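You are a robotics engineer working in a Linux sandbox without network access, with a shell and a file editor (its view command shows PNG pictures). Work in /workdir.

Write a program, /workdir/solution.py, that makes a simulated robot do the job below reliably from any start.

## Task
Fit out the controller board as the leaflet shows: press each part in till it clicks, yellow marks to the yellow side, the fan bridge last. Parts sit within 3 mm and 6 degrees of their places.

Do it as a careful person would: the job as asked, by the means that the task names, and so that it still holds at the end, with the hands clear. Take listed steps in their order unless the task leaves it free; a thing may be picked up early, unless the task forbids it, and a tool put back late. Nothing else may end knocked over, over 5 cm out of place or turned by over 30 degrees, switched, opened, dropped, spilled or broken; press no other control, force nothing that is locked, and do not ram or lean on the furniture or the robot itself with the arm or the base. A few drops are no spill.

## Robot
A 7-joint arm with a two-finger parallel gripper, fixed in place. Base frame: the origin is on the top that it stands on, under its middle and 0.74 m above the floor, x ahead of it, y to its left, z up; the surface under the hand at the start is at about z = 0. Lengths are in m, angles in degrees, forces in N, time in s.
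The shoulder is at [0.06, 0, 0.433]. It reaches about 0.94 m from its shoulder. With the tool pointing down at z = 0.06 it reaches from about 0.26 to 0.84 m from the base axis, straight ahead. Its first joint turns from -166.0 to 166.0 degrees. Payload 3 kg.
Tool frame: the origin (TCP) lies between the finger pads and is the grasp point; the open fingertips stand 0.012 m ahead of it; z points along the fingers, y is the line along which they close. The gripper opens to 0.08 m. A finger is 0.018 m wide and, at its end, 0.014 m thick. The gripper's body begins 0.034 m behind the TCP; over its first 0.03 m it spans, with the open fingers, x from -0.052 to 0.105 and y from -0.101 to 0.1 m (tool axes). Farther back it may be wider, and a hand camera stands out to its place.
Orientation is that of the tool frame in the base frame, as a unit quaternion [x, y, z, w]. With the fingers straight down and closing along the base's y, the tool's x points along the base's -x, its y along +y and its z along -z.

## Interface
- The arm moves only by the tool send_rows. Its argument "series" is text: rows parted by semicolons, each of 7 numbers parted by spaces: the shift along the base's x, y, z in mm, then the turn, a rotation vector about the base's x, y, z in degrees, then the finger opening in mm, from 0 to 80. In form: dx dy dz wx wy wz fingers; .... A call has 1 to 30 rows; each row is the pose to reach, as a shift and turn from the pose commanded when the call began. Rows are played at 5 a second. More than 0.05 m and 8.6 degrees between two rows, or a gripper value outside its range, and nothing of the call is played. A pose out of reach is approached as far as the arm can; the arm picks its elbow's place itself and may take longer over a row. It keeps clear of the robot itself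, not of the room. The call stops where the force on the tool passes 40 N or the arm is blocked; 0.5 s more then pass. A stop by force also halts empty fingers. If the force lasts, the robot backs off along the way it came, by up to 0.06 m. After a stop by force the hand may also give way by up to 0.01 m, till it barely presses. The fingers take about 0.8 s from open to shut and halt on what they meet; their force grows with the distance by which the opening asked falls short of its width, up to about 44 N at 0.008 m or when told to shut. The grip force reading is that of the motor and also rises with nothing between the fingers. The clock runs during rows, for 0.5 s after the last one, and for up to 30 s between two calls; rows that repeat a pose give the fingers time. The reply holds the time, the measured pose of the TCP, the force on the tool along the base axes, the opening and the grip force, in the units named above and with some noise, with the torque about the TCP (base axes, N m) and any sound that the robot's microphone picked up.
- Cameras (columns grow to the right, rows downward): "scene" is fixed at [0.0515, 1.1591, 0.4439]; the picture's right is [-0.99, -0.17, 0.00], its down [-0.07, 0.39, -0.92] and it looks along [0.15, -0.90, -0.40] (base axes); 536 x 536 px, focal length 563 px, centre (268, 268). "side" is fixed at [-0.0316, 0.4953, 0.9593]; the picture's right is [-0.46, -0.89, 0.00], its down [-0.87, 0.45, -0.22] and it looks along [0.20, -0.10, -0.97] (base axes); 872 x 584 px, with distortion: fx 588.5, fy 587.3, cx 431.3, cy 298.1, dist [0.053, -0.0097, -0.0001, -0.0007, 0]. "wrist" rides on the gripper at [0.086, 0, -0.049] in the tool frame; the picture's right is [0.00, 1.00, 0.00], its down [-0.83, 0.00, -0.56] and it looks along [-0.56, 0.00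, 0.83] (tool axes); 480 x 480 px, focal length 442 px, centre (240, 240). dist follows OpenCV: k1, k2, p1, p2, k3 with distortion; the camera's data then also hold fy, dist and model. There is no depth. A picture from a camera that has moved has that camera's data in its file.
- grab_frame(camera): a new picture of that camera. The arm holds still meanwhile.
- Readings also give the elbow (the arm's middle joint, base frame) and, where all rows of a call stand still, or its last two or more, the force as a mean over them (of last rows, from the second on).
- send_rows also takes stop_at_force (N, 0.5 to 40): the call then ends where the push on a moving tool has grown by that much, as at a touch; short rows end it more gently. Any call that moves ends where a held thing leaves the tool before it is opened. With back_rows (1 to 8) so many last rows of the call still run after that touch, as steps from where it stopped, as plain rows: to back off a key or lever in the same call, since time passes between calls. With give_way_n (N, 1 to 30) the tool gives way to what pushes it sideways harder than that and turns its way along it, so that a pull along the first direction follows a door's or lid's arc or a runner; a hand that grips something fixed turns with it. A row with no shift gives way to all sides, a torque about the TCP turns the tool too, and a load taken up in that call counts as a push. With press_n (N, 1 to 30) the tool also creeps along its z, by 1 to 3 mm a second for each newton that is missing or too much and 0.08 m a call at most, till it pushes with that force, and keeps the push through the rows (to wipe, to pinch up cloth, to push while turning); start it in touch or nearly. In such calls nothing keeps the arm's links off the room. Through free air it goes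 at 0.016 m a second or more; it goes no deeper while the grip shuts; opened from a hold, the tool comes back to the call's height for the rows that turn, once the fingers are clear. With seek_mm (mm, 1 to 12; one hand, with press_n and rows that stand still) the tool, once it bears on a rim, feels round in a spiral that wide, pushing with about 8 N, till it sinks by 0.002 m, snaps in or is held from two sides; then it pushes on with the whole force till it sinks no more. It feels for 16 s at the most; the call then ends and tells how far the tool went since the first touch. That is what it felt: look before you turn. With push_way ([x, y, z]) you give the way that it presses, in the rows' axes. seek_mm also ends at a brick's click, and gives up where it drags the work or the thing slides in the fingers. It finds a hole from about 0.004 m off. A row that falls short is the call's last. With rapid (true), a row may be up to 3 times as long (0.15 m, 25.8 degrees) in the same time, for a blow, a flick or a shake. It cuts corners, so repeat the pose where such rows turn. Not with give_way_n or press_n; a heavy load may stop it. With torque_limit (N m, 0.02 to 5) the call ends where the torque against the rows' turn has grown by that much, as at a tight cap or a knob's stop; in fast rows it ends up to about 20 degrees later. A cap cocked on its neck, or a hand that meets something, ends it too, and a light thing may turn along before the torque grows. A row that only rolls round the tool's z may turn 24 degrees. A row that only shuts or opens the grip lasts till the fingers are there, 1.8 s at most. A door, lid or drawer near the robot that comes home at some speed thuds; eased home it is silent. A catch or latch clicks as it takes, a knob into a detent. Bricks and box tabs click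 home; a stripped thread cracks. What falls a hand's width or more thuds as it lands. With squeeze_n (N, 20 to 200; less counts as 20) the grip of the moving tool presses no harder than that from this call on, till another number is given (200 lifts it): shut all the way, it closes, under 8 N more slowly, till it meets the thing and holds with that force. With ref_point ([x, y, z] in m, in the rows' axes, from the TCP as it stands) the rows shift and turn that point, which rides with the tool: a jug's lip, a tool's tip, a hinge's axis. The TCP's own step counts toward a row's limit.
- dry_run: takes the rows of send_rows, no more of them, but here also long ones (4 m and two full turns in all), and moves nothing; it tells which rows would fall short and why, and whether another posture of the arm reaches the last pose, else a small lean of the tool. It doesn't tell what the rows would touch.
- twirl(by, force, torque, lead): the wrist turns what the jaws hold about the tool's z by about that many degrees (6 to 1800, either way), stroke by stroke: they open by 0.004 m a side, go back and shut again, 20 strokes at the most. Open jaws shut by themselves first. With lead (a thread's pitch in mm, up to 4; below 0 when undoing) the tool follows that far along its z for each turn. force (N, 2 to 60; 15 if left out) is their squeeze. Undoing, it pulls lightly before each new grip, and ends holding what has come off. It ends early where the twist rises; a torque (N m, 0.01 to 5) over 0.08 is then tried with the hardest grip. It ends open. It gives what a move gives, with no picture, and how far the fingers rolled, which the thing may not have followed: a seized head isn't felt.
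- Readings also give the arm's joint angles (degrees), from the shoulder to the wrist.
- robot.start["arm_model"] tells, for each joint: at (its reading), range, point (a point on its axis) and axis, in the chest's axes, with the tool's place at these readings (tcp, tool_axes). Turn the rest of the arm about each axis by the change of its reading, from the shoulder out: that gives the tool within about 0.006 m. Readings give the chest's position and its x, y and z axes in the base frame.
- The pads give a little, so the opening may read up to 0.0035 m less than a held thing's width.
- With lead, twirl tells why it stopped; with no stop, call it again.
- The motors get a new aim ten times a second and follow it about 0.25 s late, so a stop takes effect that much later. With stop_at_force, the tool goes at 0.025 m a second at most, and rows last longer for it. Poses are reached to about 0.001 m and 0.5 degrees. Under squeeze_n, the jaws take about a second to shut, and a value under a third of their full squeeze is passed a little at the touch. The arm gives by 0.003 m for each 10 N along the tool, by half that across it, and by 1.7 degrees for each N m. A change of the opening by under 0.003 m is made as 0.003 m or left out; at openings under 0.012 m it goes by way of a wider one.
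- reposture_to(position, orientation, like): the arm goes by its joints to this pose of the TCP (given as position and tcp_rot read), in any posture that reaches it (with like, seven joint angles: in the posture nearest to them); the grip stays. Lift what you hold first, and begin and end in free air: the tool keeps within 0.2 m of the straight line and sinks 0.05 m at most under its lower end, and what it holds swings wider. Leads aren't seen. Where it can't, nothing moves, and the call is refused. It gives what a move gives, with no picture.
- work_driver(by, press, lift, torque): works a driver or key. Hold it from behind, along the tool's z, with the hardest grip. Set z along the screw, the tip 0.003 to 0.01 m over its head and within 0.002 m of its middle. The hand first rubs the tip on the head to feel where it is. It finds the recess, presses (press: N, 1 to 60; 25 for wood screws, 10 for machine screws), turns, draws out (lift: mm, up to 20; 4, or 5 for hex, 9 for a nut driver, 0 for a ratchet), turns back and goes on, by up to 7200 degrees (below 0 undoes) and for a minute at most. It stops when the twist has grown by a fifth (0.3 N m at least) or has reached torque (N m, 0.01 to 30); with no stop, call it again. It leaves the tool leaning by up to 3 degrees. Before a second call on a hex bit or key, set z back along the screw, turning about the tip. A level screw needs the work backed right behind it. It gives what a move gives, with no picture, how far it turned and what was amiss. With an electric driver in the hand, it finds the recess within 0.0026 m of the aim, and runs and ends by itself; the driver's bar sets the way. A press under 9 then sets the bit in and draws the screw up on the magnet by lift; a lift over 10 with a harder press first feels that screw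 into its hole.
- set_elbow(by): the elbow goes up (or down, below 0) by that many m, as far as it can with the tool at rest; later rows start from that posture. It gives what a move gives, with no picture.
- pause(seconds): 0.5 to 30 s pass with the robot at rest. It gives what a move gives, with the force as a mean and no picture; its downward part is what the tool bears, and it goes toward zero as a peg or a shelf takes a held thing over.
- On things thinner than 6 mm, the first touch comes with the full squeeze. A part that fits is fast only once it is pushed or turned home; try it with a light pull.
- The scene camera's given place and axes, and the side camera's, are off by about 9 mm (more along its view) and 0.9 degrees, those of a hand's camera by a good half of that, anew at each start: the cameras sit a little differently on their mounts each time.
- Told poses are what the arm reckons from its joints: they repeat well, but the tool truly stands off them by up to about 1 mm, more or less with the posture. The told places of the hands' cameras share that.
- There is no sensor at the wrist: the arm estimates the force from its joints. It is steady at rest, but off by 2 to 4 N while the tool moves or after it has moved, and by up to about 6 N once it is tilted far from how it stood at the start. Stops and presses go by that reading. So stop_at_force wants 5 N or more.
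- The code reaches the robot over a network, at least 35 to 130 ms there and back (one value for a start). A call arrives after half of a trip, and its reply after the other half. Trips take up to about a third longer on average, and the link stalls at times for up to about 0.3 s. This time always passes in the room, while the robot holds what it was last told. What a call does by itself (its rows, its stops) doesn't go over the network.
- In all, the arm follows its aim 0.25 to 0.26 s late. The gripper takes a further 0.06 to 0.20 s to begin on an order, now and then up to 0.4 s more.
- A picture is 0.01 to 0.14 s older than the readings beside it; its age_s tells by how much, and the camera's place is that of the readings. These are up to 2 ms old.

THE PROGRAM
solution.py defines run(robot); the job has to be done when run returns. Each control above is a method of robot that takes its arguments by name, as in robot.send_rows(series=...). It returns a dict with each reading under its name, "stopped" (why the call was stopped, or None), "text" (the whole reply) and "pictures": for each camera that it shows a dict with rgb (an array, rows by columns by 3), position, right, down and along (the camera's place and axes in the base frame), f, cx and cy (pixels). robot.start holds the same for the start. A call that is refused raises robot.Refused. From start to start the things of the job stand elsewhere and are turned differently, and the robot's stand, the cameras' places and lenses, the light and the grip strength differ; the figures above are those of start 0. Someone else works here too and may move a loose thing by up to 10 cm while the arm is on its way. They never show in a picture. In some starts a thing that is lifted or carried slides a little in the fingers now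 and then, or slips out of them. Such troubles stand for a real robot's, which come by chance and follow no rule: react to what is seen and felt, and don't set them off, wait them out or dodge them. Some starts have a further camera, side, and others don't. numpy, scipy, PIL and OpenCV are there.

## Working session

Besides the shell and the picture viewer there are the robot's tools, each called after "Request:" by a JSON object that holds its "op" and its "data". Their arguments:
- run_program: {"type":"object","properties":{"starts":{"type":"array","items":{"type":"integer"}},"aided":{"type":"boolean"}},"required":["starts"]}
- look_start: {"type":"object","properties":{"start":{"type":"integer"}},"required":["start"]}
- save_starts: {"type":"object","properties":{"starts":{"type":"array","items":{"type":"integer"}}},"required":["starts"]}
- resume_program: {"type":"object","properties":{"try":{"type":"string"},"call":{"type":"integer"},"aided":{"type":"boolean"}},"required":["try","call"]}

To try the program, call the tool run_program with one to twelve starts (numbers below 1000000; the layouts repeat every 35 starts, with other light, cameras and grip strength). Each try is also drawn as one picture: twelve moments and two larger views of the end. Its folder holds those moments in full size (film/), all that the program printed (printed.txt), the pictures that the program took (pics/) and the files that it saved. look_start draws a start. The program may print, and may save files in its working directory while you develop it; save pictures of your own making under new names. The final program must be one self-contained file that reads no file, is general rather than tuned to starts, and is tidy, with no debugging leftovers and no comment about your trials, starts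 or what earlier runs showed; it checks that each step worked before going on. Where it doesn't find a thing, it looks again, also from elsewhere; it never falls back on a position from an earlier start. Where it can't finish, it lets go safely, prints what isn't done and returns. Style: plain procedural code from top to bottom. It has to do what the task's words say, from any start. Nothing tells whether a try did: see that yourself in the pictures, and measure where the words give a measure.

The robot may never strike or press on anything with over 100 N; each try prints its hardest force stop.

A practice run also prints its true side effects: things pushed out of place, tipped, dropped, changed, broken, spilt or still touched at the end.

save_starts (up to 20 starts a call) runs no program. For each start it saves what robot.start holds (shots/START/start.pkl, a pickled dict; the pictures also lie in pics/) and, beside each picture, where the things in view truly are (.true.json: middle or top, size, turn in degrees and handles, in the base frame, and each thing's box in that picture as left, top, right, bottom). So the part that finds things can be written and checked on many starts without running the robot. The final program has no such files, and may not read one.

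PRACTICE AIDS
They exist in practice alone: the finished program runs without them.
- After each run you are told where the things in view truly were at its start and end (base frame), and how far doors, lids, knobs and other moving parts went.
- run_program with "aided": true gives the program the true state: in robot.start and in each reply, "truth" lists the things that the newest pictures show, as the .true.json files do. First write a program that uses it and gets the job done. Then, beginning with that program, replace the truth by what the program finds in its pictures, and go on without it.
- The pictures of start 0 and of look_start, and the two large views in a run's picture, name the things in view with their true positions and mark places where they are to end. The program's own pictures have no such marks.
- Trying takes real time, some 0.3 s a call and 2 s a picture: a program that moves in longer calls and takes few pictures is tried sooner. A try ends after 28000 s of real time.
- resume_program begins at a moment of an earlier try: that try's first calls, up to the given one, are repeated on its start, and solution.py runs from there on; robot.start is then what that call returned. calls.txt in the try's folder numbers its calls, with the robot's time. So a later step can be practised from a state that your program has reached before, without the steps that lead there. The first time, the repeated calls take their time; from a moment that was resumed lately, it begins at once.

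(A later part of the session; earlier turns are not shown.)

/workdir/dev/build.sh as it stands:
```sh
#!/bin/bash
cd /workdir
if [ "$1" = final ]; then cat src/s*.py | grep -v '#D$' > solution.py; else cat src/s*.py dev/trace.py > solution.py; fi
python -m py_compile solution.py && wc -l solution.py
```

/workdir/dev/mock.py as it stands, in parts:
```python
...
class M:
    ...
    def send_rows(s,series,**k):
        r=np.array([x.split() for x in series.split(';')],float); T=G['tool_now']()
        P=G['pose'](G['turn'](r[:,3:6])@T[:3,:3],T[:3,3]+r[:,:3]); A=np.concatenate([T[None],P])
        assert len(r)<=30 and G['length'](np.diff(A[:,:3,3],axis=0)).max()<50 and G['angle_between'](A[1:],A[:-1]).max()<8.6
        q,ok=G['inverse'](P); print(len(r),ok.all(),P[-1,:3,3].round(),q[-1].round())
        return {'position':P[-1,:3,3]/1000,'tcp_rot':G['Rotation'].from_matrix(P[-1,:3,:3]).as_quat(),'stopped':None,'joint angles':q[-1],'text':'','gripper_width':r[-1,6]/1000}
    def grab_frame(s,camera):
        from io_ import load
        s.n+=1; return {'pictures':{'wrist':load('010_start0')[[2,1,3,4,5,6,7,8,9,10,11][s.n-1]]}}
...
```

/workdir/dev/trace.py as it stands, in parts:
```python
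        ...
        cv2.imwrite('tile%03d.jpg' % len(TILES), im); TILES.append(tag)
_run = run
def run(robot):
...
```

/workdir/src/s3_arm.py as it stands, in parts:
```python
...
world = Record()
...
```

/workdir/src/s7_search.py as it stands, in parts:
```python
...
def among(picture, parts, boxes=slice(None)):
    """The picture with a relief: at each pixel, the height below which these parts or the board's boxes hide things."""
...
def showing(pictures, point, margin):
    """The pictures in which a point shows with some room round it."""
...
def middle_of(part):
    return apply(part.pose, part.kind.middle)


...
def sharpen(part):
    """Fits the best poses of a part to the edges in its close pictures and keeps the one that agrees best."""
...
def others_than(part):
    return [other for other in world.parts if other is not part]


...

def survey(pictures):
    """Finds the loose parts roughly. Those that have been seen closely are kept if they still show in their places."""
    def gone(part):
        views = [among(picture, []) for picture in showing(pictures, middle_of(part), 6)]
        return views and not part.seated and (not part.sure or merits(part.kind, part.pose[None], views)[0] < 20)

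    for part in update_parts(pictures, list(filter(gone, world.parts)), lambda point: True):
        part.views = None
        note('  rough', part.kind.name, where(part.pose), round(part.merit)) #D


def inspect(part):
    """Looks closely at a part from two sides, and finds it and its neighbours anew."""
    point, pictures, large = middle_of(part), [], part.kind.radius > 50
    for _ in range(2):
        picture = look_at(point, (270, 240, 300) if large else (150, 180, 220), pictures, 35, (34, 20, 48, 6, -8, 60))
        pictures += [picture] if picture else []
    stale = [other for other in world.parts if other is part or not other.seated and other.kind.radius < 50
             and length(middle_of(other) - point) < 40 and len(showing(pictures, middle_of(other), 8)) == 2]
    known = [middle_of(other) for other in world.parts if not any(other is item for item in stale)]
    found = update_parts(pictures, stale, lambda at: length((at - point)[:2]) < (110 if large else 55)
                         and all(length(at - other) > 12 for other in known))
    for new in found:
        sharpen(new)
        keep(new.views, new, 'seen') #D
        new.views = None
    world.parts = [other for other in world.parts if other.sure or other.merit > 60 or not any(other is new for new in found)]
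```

```bash
cd /workdir && cat runs/017_start2/log.txt runs/017_start0/log.txt; cat runs/017_start2/calls.txt | tail -12 | cut -c1-250
```

```text
  rough fan bridge (-185.2 93.1 22.0) tilt 2 3009
  rough plug (261.9 79.9 15.5) tilt 81 489
  rough red fuse (-65.6 143.4 1.1) tilt 68 301
  rough blue fuse (-202.5 44.4 13.7) tilt 93 292
  rough plug (315.6 59.8 9.2) tilt 82 282
  rough red driver (-306.0 95.6 11.3) tilt 84 281
  rough blue driver (-225.7 -89.0 19.8) tilt 95 204
  rough blue driver (55.0 -99.6 20.6) tilt 102 186
  rough memory stick (259.1 -27.4 18.4) tilt 9 133
  rough radio (196.7 47.8 17.6) tilt 9 421
  rough relay (-497.4 -98.5 8.9) tilt 8 134
  rough red driver (-156.0 -109.3 15.3) tilt 167 98
  rough relay (-481.3 -127.7 20.8) tilt 102 40
  rough relay (309.7 74.3 13.5) tilt 95 20
  rough radio (32.5 -11.5 23.3) tilt 179 18
  rough radio (-19.9 21.7 24.2) tilt 129 16
  rough radio (83.1 -38.3 22.3) tilt 175 13
  rough radio (-39.8 -8.0 23.7) tilt 176 12
  seen blue driver (-226.2 -88.1 19.7) tilt 100 merit [ 0. -0.  0.  0.] [0. 0. 0. 0.]
  seen blue driver (54.6 -97.4 15.5) tilt 89 merit [ 0. -3. -3.  0.] [0.   0.07 0.02 0.  ]
  rough fan bridge (-186.0 103.2 24.8) tilt 47 3104
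  rough plug (245.8 8.1 18.8) tilt 87 471
  rough plug (159.2 45.4 18.9) tilt 100 462
  rough red fuse (-168.0 28.3 13.0) tilt 85 312
  rough red driver (-327.1 16.1 12.4) tilt 102 305
  rough blue driver (34.1 -117.8 10.2) tilt 99 260
  rough blue fuse (-51.0 137.6 1.7) tilt 73 255
  rough blue driver (-285.3 -133.0 11.1) tilt 106 249
  rough blue driver (-294.4 -56.9 16.7) tilt 100 199
  rough memory stick (259.0 -25.7 32.2) tilt 10 115
  rough plug (-70.7 -45.9 26.9) tilt 164 13
  rough plug (-23.5 -45.7 26.9) tilt 161 11
  rough relay (240.7 87.5 21.8) tilt 94 642
  rough radio (187.1 86.0 18.1) tilt 1 447
  rough relay (323.9 -107.2 11.8) tilt 35 400
  rough relay (492.1 70.5 14.8) tilt 65 226
  rough relay (203.1 -107.5 14.3) tilt 42 211
  rough radio (51.5 -8.5 23.3) tilt 175 16
  seen blue driver (37.3 -108.9 10.2) tilt 100 merit [ 0.  0. -1.  0.] [0.   0.   0.04 0.  ]
  seen relay (44.1 -109.4 20.6) tilt 178 merit [ 0.  2. -3.  0.] [0.   0.   0.11 0.  ]
  seen blue driver (-283.9 -134.4 8.9) tilt 91 merit [ 0. -0.  0.] [0.  0.1 0. ]
  seen blue driver (-296.3 -56.7 16.4) tilt 90 merit [ 0. -1.  0.  0.] [0.   0.06 0.   0.  ]
19 37.8 s send_rows
20 37.9 s grab_frame
21 42.1 s send_rows
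22 42.2 s grab_frame
23 61.2 s send_rows
24 61.3 s grab_frame
25 65.4 s send_rows
26 65.4 s grab_frame
27 69.5 s send_rows
28 69.5 s grab_frame
29 72.7 s send_rows
30 72.8 s grab_frame
```

```bash
cd /workdir && cat dev/lib.py dev/t6.py dev/tiles.py; ls runs/017_start2 runs/017_start2/pics | head -60
```

```text
import glob,pickle,re,sys,time,os
for _f in sorted(glob.glob('/workdir/src/s*.py')): exec(compile(open(_f).read(),_f,'exec'))
from io_ import load,dataset
def note(*a): print(*a)
def keep(*a): pass
def where(T): d=invert(world.board)@T; return '(%.1f %.1f %.1f) tilt %.0f'%(*d[:3,3],tilt_of(d))
import vis0
np.set_printoptions(precision=2,suppress=True,linewidth=200)
def truth(layout):
    blk=open('/workdir/all.txt').read().split('--- ')[1+layout%35].split('\n')[1:]; out=[]
    for l in blk:
        m=re.match(r'\s*(.*?) (\[.*?\]) (\[.*?\]) (\S+) (\S+) (\[.*?\])',l)
        if m: out.append(Record(name=m[1],p=1000*np.array(eval(m[2])),yaw=float(m[4]),tilt=float(m[5]),kind=([k for k in KINDS if all(w in m[1] for w in k.split())]+[None])[0]))
    return out
def setup(n):
    connect(Record(start=pickle.load(open(f'/workdir/shots/{n%35}/start.pkl','rb'))))
def survey_set(run):
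    n=int(run.split('start')[1]); setup(n); s=pickle.load(open(f'/workdir/runs/{run}/scene.pkl','rb'))
    world.camera_error,world.board=s['error'],s['board']; P=[read_picture(v,80) for v in load(run)]
    world.furniture=[board_solids()]
    return [p for p in P if any(abs(p.told-t).max()<0.3 for t in s['told'])],truth(n),P
def bgr(p,g=0.7): return (255*(np.clip(p.image,0,255)[...,::-1]/255.)**g).astype(np.uint8).copy()
def draw(im,p,model,T,col=(255,0,255),sc=1,o=(0,0)):
    for q in visible_edges(model,p,seen_from(p,T))[1]: cv2.circle(im,tuple(np.round(((q-o+0.5)*sc-0.5)*16).astype(int)),10,col,-1,cv2.LINE_AA,4)
def crop(p,model,T,mm=24,size=200,pt=None,edges=True):
    c=apply(seen_from(p,T),(model.low.min(0)+model.high.max(0))/2 if pt is None else pt); half=mm*p.focal/max(c[2],30); o=project(p,c)-half; sc=size/2/half
    im=cv2.warpAffine(bgr(p),np.float32([[sc,0,(0.5-o[0])*sc-0.5],[0,sc,(0.5-o[1])*sc-0.5]]),(size,size),flags=cv2.INTER_CUBIC)
    if edges: draw(im,p,model,T,sc=sc,o=o)
    return im
def text(im,s,y=12): cv2.putText(im,s,(2,y),0,0.42,(0,0,0),3); cv2.putText(im,s,(2,y),0,0.42,(255,255,255),1); return im
R14=sorted(os.path.basename(f) for f in glob.glob('/workdir/runs/014_*'))
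def kinds():
    import hashlib,inspect
    s=open('/workdir/src/s7_search.py').read(); key=hashlib.md5((open('/workdir/src/s2_models.py').read()+s[:s.index('def skins_seen')]).encode()).hexdigest()[:8]; f=f'/tmp/kinds_{key}.pkl'
    if not os.path.exists(f): prepare_kinds(); pickle.dump(KINDS,open(f,'wb'))
    KINDS.update(pickle.load(open(f,'rb')))
def kind_of(name): return KINDS[[k for k in KINDS if all(w in name for w in k.split())][0]]
from lib import *
kinds(); ims=[]
for r in (sys.argv[1:] or R14):
    P,T,A=survey_set(r); learn_white(P); t=time.time()
    foot=find_leaflet(P); L=[x for x in T if x.name=='leaflet']
    msg='none' if foot is None else str((invert(world.board)@foot)[:2,3].round())
    if L and foot is not None: msg+=' err %s %.0f'%(apply(invert(foot),L[0].p)[:2].round()-[0,96],(turn_vector(foot)[2]-L[0].yaw+180)%360-180)
    world.leaflet=foot if foot is not None else world.board@shift(y=200)
    parts=identify(P,[s[0] for s in STEPS],[],on_table)
    print(r,msg,'cloth',len(cloth_solids(P)[0]),len(parts),'%.0fs'%(time.time()-t)); line=''
    for part in parts:
        c=[x for x in T if x.kind==part.kind.name]
        x=min(c,key=lambda x:length(x.p-middle_of(part))) if c else None
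        tilt=np.degrees(np.arccos(part.pose[2,2]))
        line+=' %s %d'%(part.kind.name[:1]+part.kind.name.split()[-1][:2],part.merit)+(' e%.0f/%.0f;'%(length(x.p-middle_of(part)),tilt-x.tilt) if x else '?;')
        ims.append(text(crop(part.views[0],part.kind.model,part.pose,mm=part.kind.radius*1.2,size=100,edges=part.kind.radius>50),part.kind.name))
    print(line); ims+=[ims[0]*0]*(-len(ims)%14)
vis0.sheet(ims,14,'a.png')
import sys,glob,cv2,numpy as np
run,a,b=sys.argv[1],int(sys.argv[2]),int(sys.argv[3]); tag=sys.argv[4:]
ims=[cv2.imread(f) for f in sorted(glob.glob(f'/workdir/runs/{run}/tile*.jpg'))[a:b]]; c=min(7,len(ims)); ims+=[ims[0]*0]*(-len(ims)%c)
cv2.imwrite('/workdir/pics/a.png',np.vstack([np.hstack(ims[i:i+c]) for i in range(0,len(ims),c)]))
runs/017_start2:
calls.txt
film
film.png
log.txt
pics
printed.txt
solution.py
tile000.jpg
tile001.jpg
tile002.jpg
tile003.jpg

runs/017_start2/pics:
000_scene.json
000_scene.png
000_side.json
000_side.png
000_wrist.json
000_wrist.png
004_wrist.json
004_wrist.png
007_wrist.json
007_wrist.png
009_wrist.json
009_wrist.png
011_wrist.json
011_wrist.png
014_wrist.json
014_wrist.png
016_wrist.json
016_wrist.png
020_wrist.json
020_wrist.png
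023_wrist.json
023_wrist.png
025_wrist.json
025_wrist.png
028_wrist.json
028_wrist.png
031_wrist.json
031_wrist.png
033_wrist.json
033_wrist.png
036_wrist.json
036_wrist.png
038_wrist.json
038_wrist.png
```

```bash
cd /workdir && cat dev/io_.py && python - <<'E'
import re
p='/workdir/src/s7_search.py'; s=open(p).read()
s=s.replace("""    for new in found:
        sharpen(new)
""","""    for new in found:
        new.views = [among(picture, others_than(new)) for picture in showing(pictures, middle_of(new), 4) or pictures]
        sharpen(new)
""")
open(p,'w').write(s)
p='/workdir/src/s9_actions.py'; s=open(p).read()
s=s.replace("""    survey(pictures)
""","""    dump(pictures) #D
    survey(pictures)
""")
open(p,'w').write(s)
p='/workdir/dev/trace.py'; s=open(p).read()
s=s.replace("_run = run","""def dump(pictures):
    import pickle
    pickle.dump(dict(error=world.camera_error, board=world.board, told=[p.told for p in pictures], white=world.white, leaflet=world.leaflet), open('scene.pkl', 'wb'))
_run = run""")
open(p,'w').write(s)
E
dev/build.sh
```

```text
import glob,json,cv2,numpy as np
from scipy.spatial.transform import Rotation as Rot
np.set_printoptions(precision=2,suppress=True,linewidth=200)
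def load(run,cam='wrist'):
    out=[]
    for f in sorted(glob.glob(f'/workdir/runs/{run}/pics/*_{cam}.png')):
        d=json.load(open(f[:-4]+'.json')); d['rgb']=cv2.imread(f)[...,::-1].copy(); d['name']=f.split('/')[-1][:3]
        for k in ('position','right','down','along'): d[k]=np.array(d[k])
        out.append(d)
    return out
def prep(V,he,bp=(240,370),byaw=-90):
    B=Rot.from_euler('z',byaw,degrees=True).as_matrix()
    for v in V:
        R=Rot.from_matrix(np.array([v['right'],v['down'],v['along']]).T).as_matrix(); p=v['position']*1000+R@he[:3]
        R=R@Rot.from_rotvec(he[3:],degrees=True).as_matrix()
        v['R']=B.T@R; v['p']=B.T@(p-[bp[0],bp[1],0])
    return V
def proj(v,P):
    q=(P-v['p'])@v['R']; return q[...,:2]/q[...,2:]*v['f']+239.5
def ortho(V,z,u0,u1,v0,v1,s,gam=0.6):
    U,W=np.meshgrid(np.arange(u0,u1,1/s),np.arange(v1,v0,-1/s)); P=np.stack([U,W,U*0+z],-1)
    out=np.zeros(U.shape+(3,),np.uint8); best=np.full(U.shape,1e9)
    for v in V:
        uv=proj(v,P).astype(np.float32); im=cv2.remap(v['rgb'][...,::-1].copy(),uv[...,0],uv[...,1],cv2.INTER_CUBIC)
        d=np.hypot(U-v['p'][0],W-v['p'][1]); d[(uv.min(-1)<0)|(uv.max(-1)>479)|((uv[...,1]>345)&(abs(uv[...,0]-240)>140))|(((P-v['p'])@v['R'])[...,2]<10)]=1e9
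        out[d<best]=im[d<best]; best=np.minimum(best,d)
    out=(255*(out/255.)**gam).astype(np.uint8)
    for u in range(-400,400,10):
        if u0<=u<u1: out[::4,int((u-u0)*s)]=(255,0,255); cv2.putText(out,str(u),(int((u-u0)*s)+1,12),0,0.38,(0,0,0),1)
        if v0<u<=v1: out[int((v1-u)*s),::4]=(255,0,255); cv2.putText(out,str(u),(0,int((v1-u)*s)-1),0,0.38,(0,0,0),1)
    return out
import pickle
def dataset(run):
    V=load(run)[1:]; log,tr=pickle.load(open(f'/workdir/runs/{run}/log.pkl','rb'))
    V=V[len(V)-len(log):]
    for v,l in zip(V,log): v['what'],v['t']=l
    return V,tr
1554 solution.py
```

Request:
{"op": "run_program", "data": {"starts": [2,0], "aided": true}}

```text
start 2: the program ran to its end; ended at 152 s after 93 calls; force stops 0; side effects: driver2 is still touched; picture: runs/018_start2/film.png
truly, at the start (base frame, m): blue stepper driver middle [0.13, 0.626, 0.011], turned 140.0 degrees; blue stepper driver middle [0.142, 0.419, 0.019], turned 153.0 degrees; blue stepper driver middle [0.147, 0.694, 0.019], turned -62.0 degrees; red stepper driver middle [0.337, 0.781, 0.008], turned -175.0 degrees; red blade fuse middle [0.381, 0.534, 0.003], turned -51.0 degrees; blue blade fuse middle [0.286, 0.67, 0.015], turned 25.0 degrees; grey relay middle [0.245, 0.315, 0.03], turned -90.0 degrees; silver radio module middle [0.287, 0.274, 0.02], turned 107.0 degrees; green terminal plug middle [0.322, 0.207, 0.019], turned 60.0 degrees; green terminal plug middle [0.303, 0.154, 0.011], turned 150.0 degrees; purple memory stick middle [0.215, 0.208, 0.031], turned -90.0 degrees; orange fan bridge middle [0.334, 0.655, 0.03], turned -90.0 degrees; controller board middle [0.24, 0.47, 0.029], turned -90.0 degrees; controller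 kit board middle [0.25, 0.47, 0.011], turned -90.0 degrees; leaflet middle [0.533, 0.477, 0.133], turned -93.0 degrees
truly, at the end (base frame, m): blue stepper driver middle [0.13, 0.626, 0.011], turned 140.0 degrees; blue stepper driver middle [0.142, 0.419, 0.019], turned 153.0 degrees; blue stepper driver middle [0.269, 0.53, 0.048], turned -90.0 degrees; red stepper driver middle [0.337, 0.781, 0.008], turned -175.0 degrees; red blade fuse middle [0.381, 0.534, 0.003], turned -51.0 degrees; blue blade fuse middle [0.286, 0.67, 0.015], turned 25.0 degrees; grey relay middle [0.245, 0.315, 0.03], turned -90.0 degrees; silver radio module middle [0.287, 0.274, 0.02], turned 107.0 degrees; green terminal plug middle [0.322, 0.207, 0.019], turned 60.0 degrees; green terminal plug middle [0.303, 0.154, 0.011], turned 150.0 degrees; purple memory stick middle [0.215, 0.208, 0.031], turned -90.0 degrees; orange fan bridge middle [0.334, 0.655, 0.03], turned -90.0 degrees; controller board middle [0.24, 0.47, 0.029], turned -90.0 degrees; controller kit board middle [0.25, 0.47, 0.011], turned -90.0 degrees; leaflet middle [0.533, 0.477, 0.133], turned -93.0 degrees; blue cloth middle [0.264, 0.915, 0.023], its own corners [[0.187, 0.938, 0.001], [0.194, 0.826, 0.007], [0.341, 0.949, 0.001], [0.248, 0.976, 0.018]], 21% lying open
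CRASH , line 1518, in run
    if not fit(name, seat):
           ~~~^^^^^^^^^^^^
  File "solution.py", line 1502, in fit
    carry_out(plan, seat)
    ~~~~~~~~~^^^^^^^^^^^^
  File "solution.py", line 1486, in carry_out
    raise RuntimeError('stuck') #D
    ^^^^^^^^^^^^^^^^^^^^^^^^^^^
RuntimeError: stuck

seated 0 cpu 38

start 0: the program ran to its end; ended at 140 s after 92 calls; force stops 0; side effects: driver2 is still touched; picture: runs/018_start0/film.png
truly, at the start (base frame, m): blue stepper driver middle [0.187, 0.666, 0.019], turned 113.0 degrees; blue stepper driver middle [0.123, 0.331, 0.01], turned -85.0 degrees; blue stepper driver middle [0.109, 0.651, 0.007], turned 40.0 degrees; red stepper driver middle [0.251, 0.698, 0.01], turned 162.0 degrees; red blade fuse middle [0.265, 0.538, 0.015], turned -80.0 degrees; blue blade fuse middle [0.377, 0.424, 0.003], turned -156.0 degrees; grey relay middle [0.323, 0.124, 0.02], turned -41.0 degrees; silver radio module middle [0.326, 0.183, 0.02], turned 118.0 degrees; green terminal plug middle [0.283, 0.214, 0.019], turned -137.0 degrees; green terminal plug middle [0.249, 0.128, 0.019], turned 162.0 degrees; purple memory stick middle [0.215, 0.108, 0.031], turned -90.0 degrees; orange fan bridge middle [0.334, 0.555, 0.03], turned -90.0 degrees; leaflet middle [0.549, 0.368, 0.133], turned -90.0 degrees; controller board middle [0.24, 0.37, 0.029], turned -90.0 degrees; controller kit board middle [0.25, 0.37, 0.011], turned -90.0 degrees
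truly, at the end (base frame, m): blue stepper driver middle [0.187, 0.666, 0.019], turned 113.0 degrees; blue stepper driver middle [0.123, 0.331, 0.01], turned -85.0 degrees; blue stepper driver middle [0.27, 0.43, 0.048], turned -90.0 degrees; red stepper driver middle [0.251, 0.698, 0.01], turned 162.0 degrees; red blade fuse middle [0.265, 0.538, 0.015], turned -80.0 degrees; blue blade fuse middle [0.377, 0.424, 0.003], turned -156.0 degrees; grey relay middle [0.323, 0.124, 0.02], turned -41.0 degrees; silver radio module middle [0.326, 0.183, 0.02], turned 118.0 degrees; green terminal plug middle [0.283, 0.214, 0.019], turned -137.0 degrees; green terminal plug middle [0.249, 0.128, 0.019], turned 162.0 degrees; purple memory stick middle [0.215, 0.108, 0.031], turned -90.0 degrees; orange fan bridge middle [0.334, 0.555, 0.03], turned -90.0 degrees; controller board middle [0.24, 0.37, 0.029], turned -90.0 degrees; controller kit board middle [0.25, 0.37, 0.011], turned -90.0 degrees; leaflet middle [0.549, 0.368, 0.133], turned -90.0 degrees; blue cloth middle [0.263, 0.815, 0.023], its own corners [[0.187, 0.839, 0.001], [0.194, 0.726, 0.007], [0.341, 0.849, 0.001], [0.248, 0.876, 0.018]], 21% lying open
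CRASH , line 1518, in run
    if not fit(name, seat):
           ~~~^^^^^^^^^^^^
  File "solution.py", line 1502, in fit
    carry_out(plan, seat)
    ~~~~~~~~~^^^^^^^^^^^^
  File "solution.py", line 1486, in carry_out
    raise RuntimeError('stuck') #D
    ^^^^^^^^^^^^^^^^^^^^^^^^^^^
RuntimeError: stuck

seated 0 cpu 35
```

```bash
cd /workdir && grep -v rough runs/018_start2/log.txt | head -60; grep -v rough runs/018_start0/log.txt | head -60; python dev/tiles.py 018_start2 0 28
```

```text
  seen blue driver (-225.8 -87.4 18.0) tilt 98 merit [269. 222. 171. 149.] [0.19 0.16 0.2  0.16]
plan blue driver stand w14 o24 c11.5 pick -36 place +63 at (-210.0 -86.0 18.0) tilt 0 t=63
  check (-228.1 -82.9 18.0) tilt 98 moved [4.6 2.3 0. ] 2.0 q 0.23 m 104 [216]
    lower 2.0 z 25.30 [ 1. -1. -0.] None 
  grip 13.2 of 14.0 room -2.2 off [0.2 0.2 0.5]
  in hand [ 0.  -0.3 -0.1] [-0.2 -0.3  0.2] q 0.18 0.18 m 117
    lower 6.0 z 36.50 [-1. -2.  1.] stopped in row 9: the force on the tool changed by as much as was asked; the commanded pose now lies on the row's line, as far along as the tool got 
plan blue driver seat w11 o21 c4.4 pick +0 place +0 at (-60.0 32.0 34.6) tilt 0 t=97
  check (-209.4 -90.5 18.3) tilt 0 moved [-5.  -0.4 -0. ] 3.0 q 0.27 m 281 [333]
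    lower 2.0 z 36.50 [1. 1. 0.] None 
  grip 10.8 of 10.6 room 12.3 off [0.4 0.1 0.4]
  in hand [-0.  -0.2 -0.2] [ 0.  -0.1 -0.1] q 0.16 0.12 m 92
  board [0.1 0.  0.1] [ 0.1 -0.  -0. ] q 0.28
    lower 7.5 z 59.10 [0. 0. 0.] stopped in row 7: the force on the tool changed by as much as was asked; the commanded pose now lies on the row's line, as far along as the tool got 
  entered to 6.0 of 6.0 [-0.1 -0.2]
  in hand [-0. -0. -0.] [-0.1 -0.3  0. ] q 0.17 0.11 m 88
  board [-0.   0.2  0.1] [ 0.1 -0.  -0. ] q 0.29
    lower 7.5 z 59.00 [1. 1. 1.] stopped in row 6: the force on the tool changed by as much as was asked; the commanded pose now lies on the row's line, as far along as the tool got 
  entered to 6.0 of 6.0 [-0.5  0.1]
  in hand [-0.   0.3 -0.3] [-0.2  0.   0.1] q 0.15 0.11 m 92
  board [-0.   0.2  0.2] [ 0.1 -0.  -0. ] q 0.27
    lower 7.5 z 58.20 [5. 1. 1.] stopped in row 7: the force on the tool changed by as much as was asked; the commanded pose now lies on the row's line, as far along as the tool got 
  entered to 5.4 of 6.0 [-0.8  1.5]
  in hand [0.1 0.2 0.1] [-0.1  0.3  0.1] q 0.17 0.12 m 97
  board [ 0.1 -0.1  0.1] [ 0.  -0.   0.1] q 0.28
    lower 7.5 z 58.80 [2. 2. 1.] stopped in row 6: the force on the tool changed by as much as was asked; the commanded pose now lies on the row's line, as far along as the tool got 
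  entered to 5.9 of 6.0 [-0.6 -0.6]
  in hand [-0.2 -0.1  0.1] [ 0.1  0.2 -0.1] q 0.19 0.14 m 97
  board [-0.2 -0.2  0. ] [ 0. -0.  0.] q 0.28
    lower 7.5 z 58.10 [1. 1. 1.] stopped in row 7: the force on the tool changed by as much as was asked; the commanded pose now lies on the row's line, as far along as the tool got 
  entered to 5.2 of 6.0 [-0.4  1.9]
  in hand [-0.1  0.6 -0.3] [-0.3  0.   0.1] q 0.19 0.09 m 95
  board [-0.1 -0.2  0.2] [ 0.  -0.   0.1] q 0.27
    lower 7.5 z 58.90 [1. 1. 1.] stopped in row 6: the force on the tool changed by as much as was asked; the commanded pose now lies on the row's line, as far along as the tool got 
  entered to 6.1 of 6.0 [-0.6 -1.5]
  in hand [0.2 0.3 0.2] [-0.1 -0.1  0. ] q 0.18 0.12 m 108
Traceback (most recent call last):
  File "solution.py", line 1551, in run
    _run(robot)
    ~~~~^^^^^^^
  File "solution.py", line 1518, in run
    if not fit(name, seat):
           ~~~^^^^^^^^^^^^
  File "solution.py", line 1502, in fit
    carry_out(plan, seat)
    ~~~~~~~~~^^^^^^^^^^^^
  File "solution.py", line 1486, in carry_out
    raise RuntimeError('stuck') #D
    ^^^^^^^^^^^^^^^^^^^^^^^^^^^
RuntimeError: stuck
  seen blue driver (-284.1 -135.0 8.0) tilt 103 merit [227. 201. 183. 116.] [0.29 0.24 0.23 0.27]
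plan blue driver stand w20 o33 c31.5 pick -26 place +64 at (-270.0 -87.2 19.4) tilt 14 t=58
  check (-285.5 -137.0 8.0) tilt 103 moved [-2.   1.4  0. ] 1.0 q 0.26 m 135 [173]
    lower 2.0 z 20.70 [ 3. -3. -0.] None 
  grip 19.0 of 20.2 room 8.1 off [ 0.3 -0.5  0.4]
  in hand [-0.1 -0.2 -0.2] [ 0.3  1.6 -0.3] q 0.28 0.26 m 212
    lower 6.0 z 30.40 [-0. -2.  0.] stopped in row 9: the force on the tool changed by as much as was asked; the commanded pose now lies on the row's line, as far along as the tool got 
plan blue driver seat w11 o21 c4.4 pick +0 place +0 at (-60.0 32.0 34.6) tilt 0 t=87
  check (-271.6 -90.0 18.7) tilt 0 moved [-3.1  1.6 -0. ] 3.0 q 0.33 m 284 [322]
    lower 2.0 z 36.00 [-0. -2. -2.] None 
  grip 10.6 of 10.6 room 12.3 off [-0.4 -0.6 -0.4]
  in hand [ 0.4  0.3 -0.2] [-0.   0.2  0. ] q 0.27 0.17 m 101
  board [ 0.2 -0.4  0.4] [-0.1 -0.   0.1] q 0.33
    lower 7.5 z 57.20 [ 2. -3.  0.] stopped in row 8: the force on the tool changed by as much as was asked; the commanded pose now lies on the row's line, as far along as the tool got 
  entered to 4.9 of 6.0 [-0.5  0.1]
  in hand [0.3 0.1 0.1] [ 0.1 -0.  -0. ] q 0.26 0.21 m 107
  board [ 0.3 -0.4  0.1] [-0.  -0.1  0. ] q 0.31
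    lower 7.5 z 57.50 [ 0. -4.  0.] stopped in row 6: the force on the tool changed by as much as was asked; the commanded pose now lies on the row's line, as far along as the tool got 
  entered to 5.3 of 6.0 [-0.1 -0. ]
  in hand [ 0.   0.2 -0.1] [-0.   0.2  0. ] q 0.26 0.26 m 114
  board [ 0.3 -0.4  0.3] [-0.  -0.1  0. ] q 0.31
    lower 7.5 z 57.60 [ 3. -2.  1.] stopped in row 7: the force on the tool changed by as much as was asked; the commanded pose now lies on the row's line, as far along as the tool got 
  entered to 5.3 of 6.0 [-0.6  0.3]
  in hand [-0.3 -0.1 -0.1] [-0.  -0.2  0. ] q 0.24 0.20 m 100
  board [ 0.1 -0.1  0.2] [ 0. -0. -0.] q 0.32
    lower 7.5 z 57.50 [ 3. -1.  0.] stopped in row 7: the force on the tool changed by as much as was asked; the commanded pose now lies on the row's line, as far along as the tool got 
  entered to 5.4 of 6.0 [-0.4  0. ]
  in hand [ 0.2 -0.1  0.1] [0.  0.2 0. ] q 0.24 0.16 m 100
  board [ 0.1 -0.1  0.2] [ 0.  -0.1 -0. ] q 0.31
    lower 7.5 z 58.00 [ 1. -2.  0.] stopped in row 8: the force on the tool changed by as much as was asked; the commanded pose now lies on the row's line, as far along as the tool got 
  entered to 5.9 of 6.0 [-0.7  0. ]
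  in hand [-0.1 -0.1 -0.2] [-0.1 -0.1  0. ] q 0.25 0.20 m 111
  board [ 0.1 -0.   0.4] [ 0.1 -0.  -0. ] q 0.33
    lower 7.5 z 58.30 [ 2. -3. -0.] stopped in row 5: the force on the tool changed by as much as was asked; the commanded pose now lies on the row's line, as far along as the tool got 
  entered to 6.2 of 6.0 [ 0.1 -2.2]
  in hand [0.  0.2 0.3] [-0.1 -0.1  0.1] q 0.28 0.16 m 108
Traceback (most recent call last):
  File "solution.py", line 1551, in run
    _run(robot)
    ~~~~^^^^^^^
  File "solution.py", line 1518, in run
    if not fit(name, seat):
           ~~~^^^^^^^^^^^^
  File "solution.py", line 1502, in fit
    carry_out(plan, seat)
    ~~~~~~~~~^^^^^^^^^^^^
  File "solution.py", line 1486, in carry_out
    raise RuntimeError('stuck') #D
    ^^^^^^^^^^^^^^^^^^^^^^^^^^^
RuntimeError: stuck
```

View /workdir/pics/a.png

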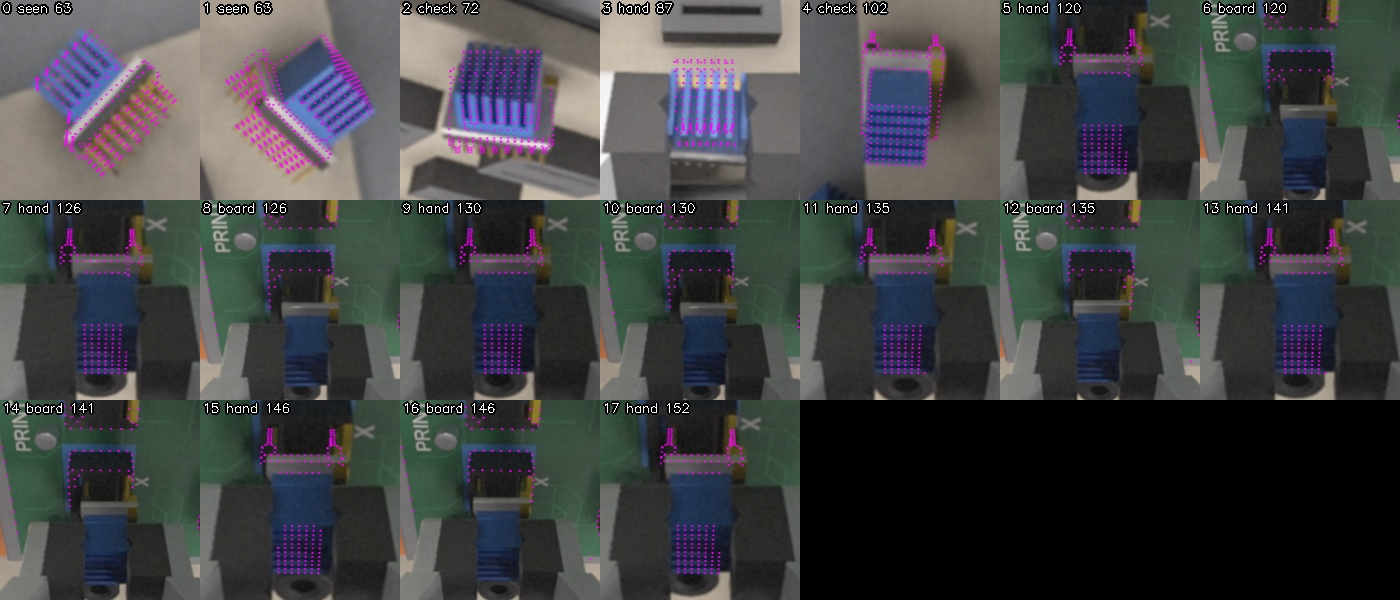

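```bash
cd /workdir && ls runs/018_start0/pics | grep png | tail -12; tail -32 runs/018_start0/calls.txt; python - <<'E'
import cv2,glob,numpy as np
fs=sorted(glob.glob('/workdir/runs/018_start0/pics/*wrist.png'))[-7:-3]
ims=[cv2.resize((255*(cv2.imread(f)[200:480,120:360]/255.)**0.6).astype(np.uint8),None,fx=2.0,fy=2.0,interpolation=cv2.INTER_CUBIC) for f in fs[:3]]
cv2.imwrite('/workdir/pics/a.png',np.hstack(ims))
E
```

```text
029_wrist.png
031_wrist.png
034_wrist.png
045_wrist.png
056_wrist.png
071_wrist.png
077_wrist.png
083_wrist.png
090_wrist.png
096_wrist.png
102_wrist.png
109_wrist.png
61 113.8 s send_rows
62 114.6 s send_rows
63 114.6 s grab_frame
64 115.7 s send_rows
65 116.5 s send_rows
66 117.2 s send_rows
67 119.0 s send_rows
68 119.7 s send_rows
69 119.8 s grab_frame
70 120.8 s send_rows
71 121.6 s send_rows
72 122.3 s send_rows
73 124.2 s send_rows
74 124.9 s send_rows
75 125.0 s grab_frame
76 126.1 s send_rows
77 126.8 s send_rows
78 128.7 s send_rows
79 129.4 s send_rows
80 129.5 s grab_frame
81 130.7 s send_rows
82 131.4 s send_rows
83 132.1 s send_rows
84 134.3 s send_rows
85 135.1 s send_rows
86 135.2 s grab_frame
87 136.3 s send_rows
88 137.0 s send_rows
89 137.8 s send_rows
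90 139.3 s send_rows
91 140.1 s send_rows
92 140.1 s grab_frame
```

View /workdir/pics/a.png

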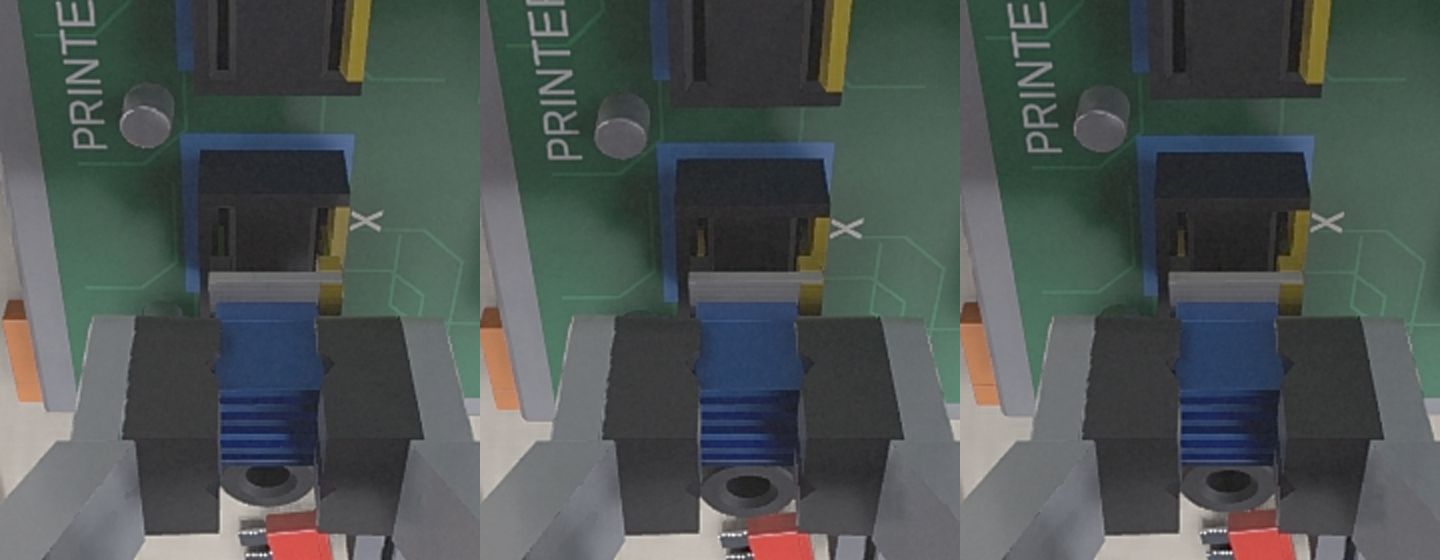

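```bash
cd /workdir && sed -n 48,64p runs/018_start0/calls.txt; cat > solution.py <<'E'
import numpy as np
def run(robot):
    def show(r): print(np.round(np.array(r['position'])*1000,2), np.round(r['ft_force'],1), np.round(r['torque'],2), r['gripper_width'], r['stopped'], 'SNAP' if 'snap' in r['text'] else '')
    show(robot.start)
    for i in range(16):
        r=robot.send_rows(series='0 0 -0.7 0 0 0 0;0 0 -1.4 0 0 0 0'); show(r)
        if r['ft_force'][2]>30 or 'snap' in r['text']: break
    print(r['text'])
    robot.grab_frame(camera='wrist')
E
```

```text
48 95.5 s send_rows
49 96.4 s send_rows
50 97.5 s send_rows
51 98.9 s send_rows
52 100.0 s send_rows
53 106.4 s send_rows
54 107.6 s send_rows
55 108.3 s send_rows
56 109.1 s send_rows
57 109.8 s send_rows
58 109.9 s grab_frame
59 111.0 s send_rows
60 111.7 s send_rows
61 113.8 s send_rows
62 114.6 s send_rows
63 114.6 s grab_frame
64 115.7 s send_rows
```

Request:
{"op": "resume_program", "data": {"try": "018_start0", "call": 60, "aided": true}}

```text
start 0: the program ran to its end; ended at 120 s after 10 calls; force stops 0; side effects: driver2 is still touched; picture: runs/019_start0/film.png
truly, at the start (base frame, m): blue stepper driver middle [0.187, 0.666, 0.019], turned 113.0 degrees; blue stepper driver middle [0.123, 0.331, 0.01], turned -85.0 degrees; blue stepper driver middle [0.109, 0.651, 0.007], turned 40.0 degrees; red stepper driver middle [0.251, 0.698, 0.01], turned 162.0 degrees; red blade fuse middle [0.265, 0.538, 0.015], turned -80.0 degrees; blue blade fuse middle [0.377, 0.424, 0.003], turned -156.0 degrees; grey relay middle [0.323, 0.124, 0.02], turned -41.0 degrees; silver radio module middle [0.326, 0.183, 0.02], turned 118.0 degrees; green terminal plug middle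 [0.283, 0.214, 0.019], turned -137.0 degrees; green terminal plug middle [0.249, 0.128, 0.019], turned 162.0 degrees; purple memory stick middle [0.215, 0.108, 0.031], turned -90.0 degrees; orange fan bridge middle [0.334, 0.555, 0.03], turned -90.0 degrees; leaflet middle [0.549, 0.368, 0.133], turned -90.0 degrees; controller board middle [0.24, 0.37, 0.029], turned -90.0 degrees; controller kit board middle [0.25, 0.37, 0.011], turned -90.0 degrees
truly, at the end (base frame, m): blue stepper driver middle [0.187, 0.666, 0.019], turned 113.0 degrees; blue stepper driver middle [0.123, 0.331, 0.01], turned -85.0 degrees; blue stepper driver middle [0.272, 0.43, 0.04], turned -90.0 degrees; red stepper driver middle [0.251, 0.698, 0.01], turned 162.0 degrees; red blade fuse middle [0.265, 0.538, 0.015], turned -80.0 degrees; blue blade fuse middle [0.377, 0.424, 0.003], turned -156.0 degrees; grey relay middle [0.323, 0.124, 0.02], turned -41.0 degrees; silver radio module middle [0.326, 0.183, 0.02], turned 118.0 degrees; green terminal plug middle [0.283, 0.214, 0.019], turned -137.0 degrees; green terminal plug middle [0.249, 0.128, 0.019], turned 162.0 degrees; purple memory stick middle [0.215, 0.108, 0.031], turned -90.0 degrees; orange fan bridge middle [0.334, 0.555, 0.03], turned -90.0 degrees; controller board middle [0.24, 0.37, 0.029], turned -90.0 degrees; controller kit board middle [0.25, 0.37, 0.011], turned -90.0 degrees; leaflet middle [0.549, 0.368, 0.133], turned -90.0 degrees; blue cloth middle [0.263, 0.815, 0.023], its own corners [[0.187, 0.839, 0.001], [0.194, 0.726, 0.007], [0.341, 0.849, 0.001], [0.248, 0.876, 0.018]], 21% lying open
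[272.8 430.   59.7] [ 1.4 -3.1 -0.9] [0.41 0.26 0.1 ] 0.0106 None 
[272.9 430.2  58.8] [ 1.7 -2.8  0.2] [0.37 0.25 0.15] 0.0106 None 
[272.8 430.6  57.8] [ 1.6 -3.   1.9] [0.35 0.33 0.12] 0.0106 None 
[272.8 430.7  57.4] [ 1.3 -3.2  3.2] [0.3  0.28 0.14] 0.0106 None 
[272.9 430.3  57.3] [ 0.5 -1.8  5.6] [0.33 0.34 0.16] 0.0106 None 
[272.9 430.4  57. ] [ 0.  -3.   8.9] [0.31 0.36 0.18] 0.0106 None 
[273.  430.3  57. ] [-0.9 -4.7 14. ] [0.28 0.36 0.17] 0.0106 None 
[273.  430.3  56.9] [-1.4 -5.8 16.9] [0.3  0.37 0.16] 0.0106 None 
[273.  430.3  56.9] [-1.9 -6.9 19.6] [0.29 0.38 0.16] 0.0106 None 
[272.9 430.3  51.8] [-1.8 -1.7 14.8] [-0.02  0.31  0.14] 0.0106 None SNAP
time_s: 120.3
position: [0.2729, 0.4303, 0.0518]
tcp_rot: [-0.706, 0.708, 0.004, 0.001]
ft_force: [-1.8, -1.7, 14.8]
torque: [-0.02, 0.31, 0.14]
gripper_width: 0.0106
grip_force: 44.2
joint angles: [50.3, 39.4, 7.9, 132.8, -30.0, 9.2, -3.8]
elbow: [0.22, 0.2098, 0.6249]
joints allow a turn about the tool's z of: [190.0, -230.0]
chest position: [0.0001, -0.0001, 0.4329]
chest axes: [[1.0, 0.0, 0.0001], [0.0, 1.0, 0.0002], [-0.0001, -0.0002, 1.0]]
heard: snap
```

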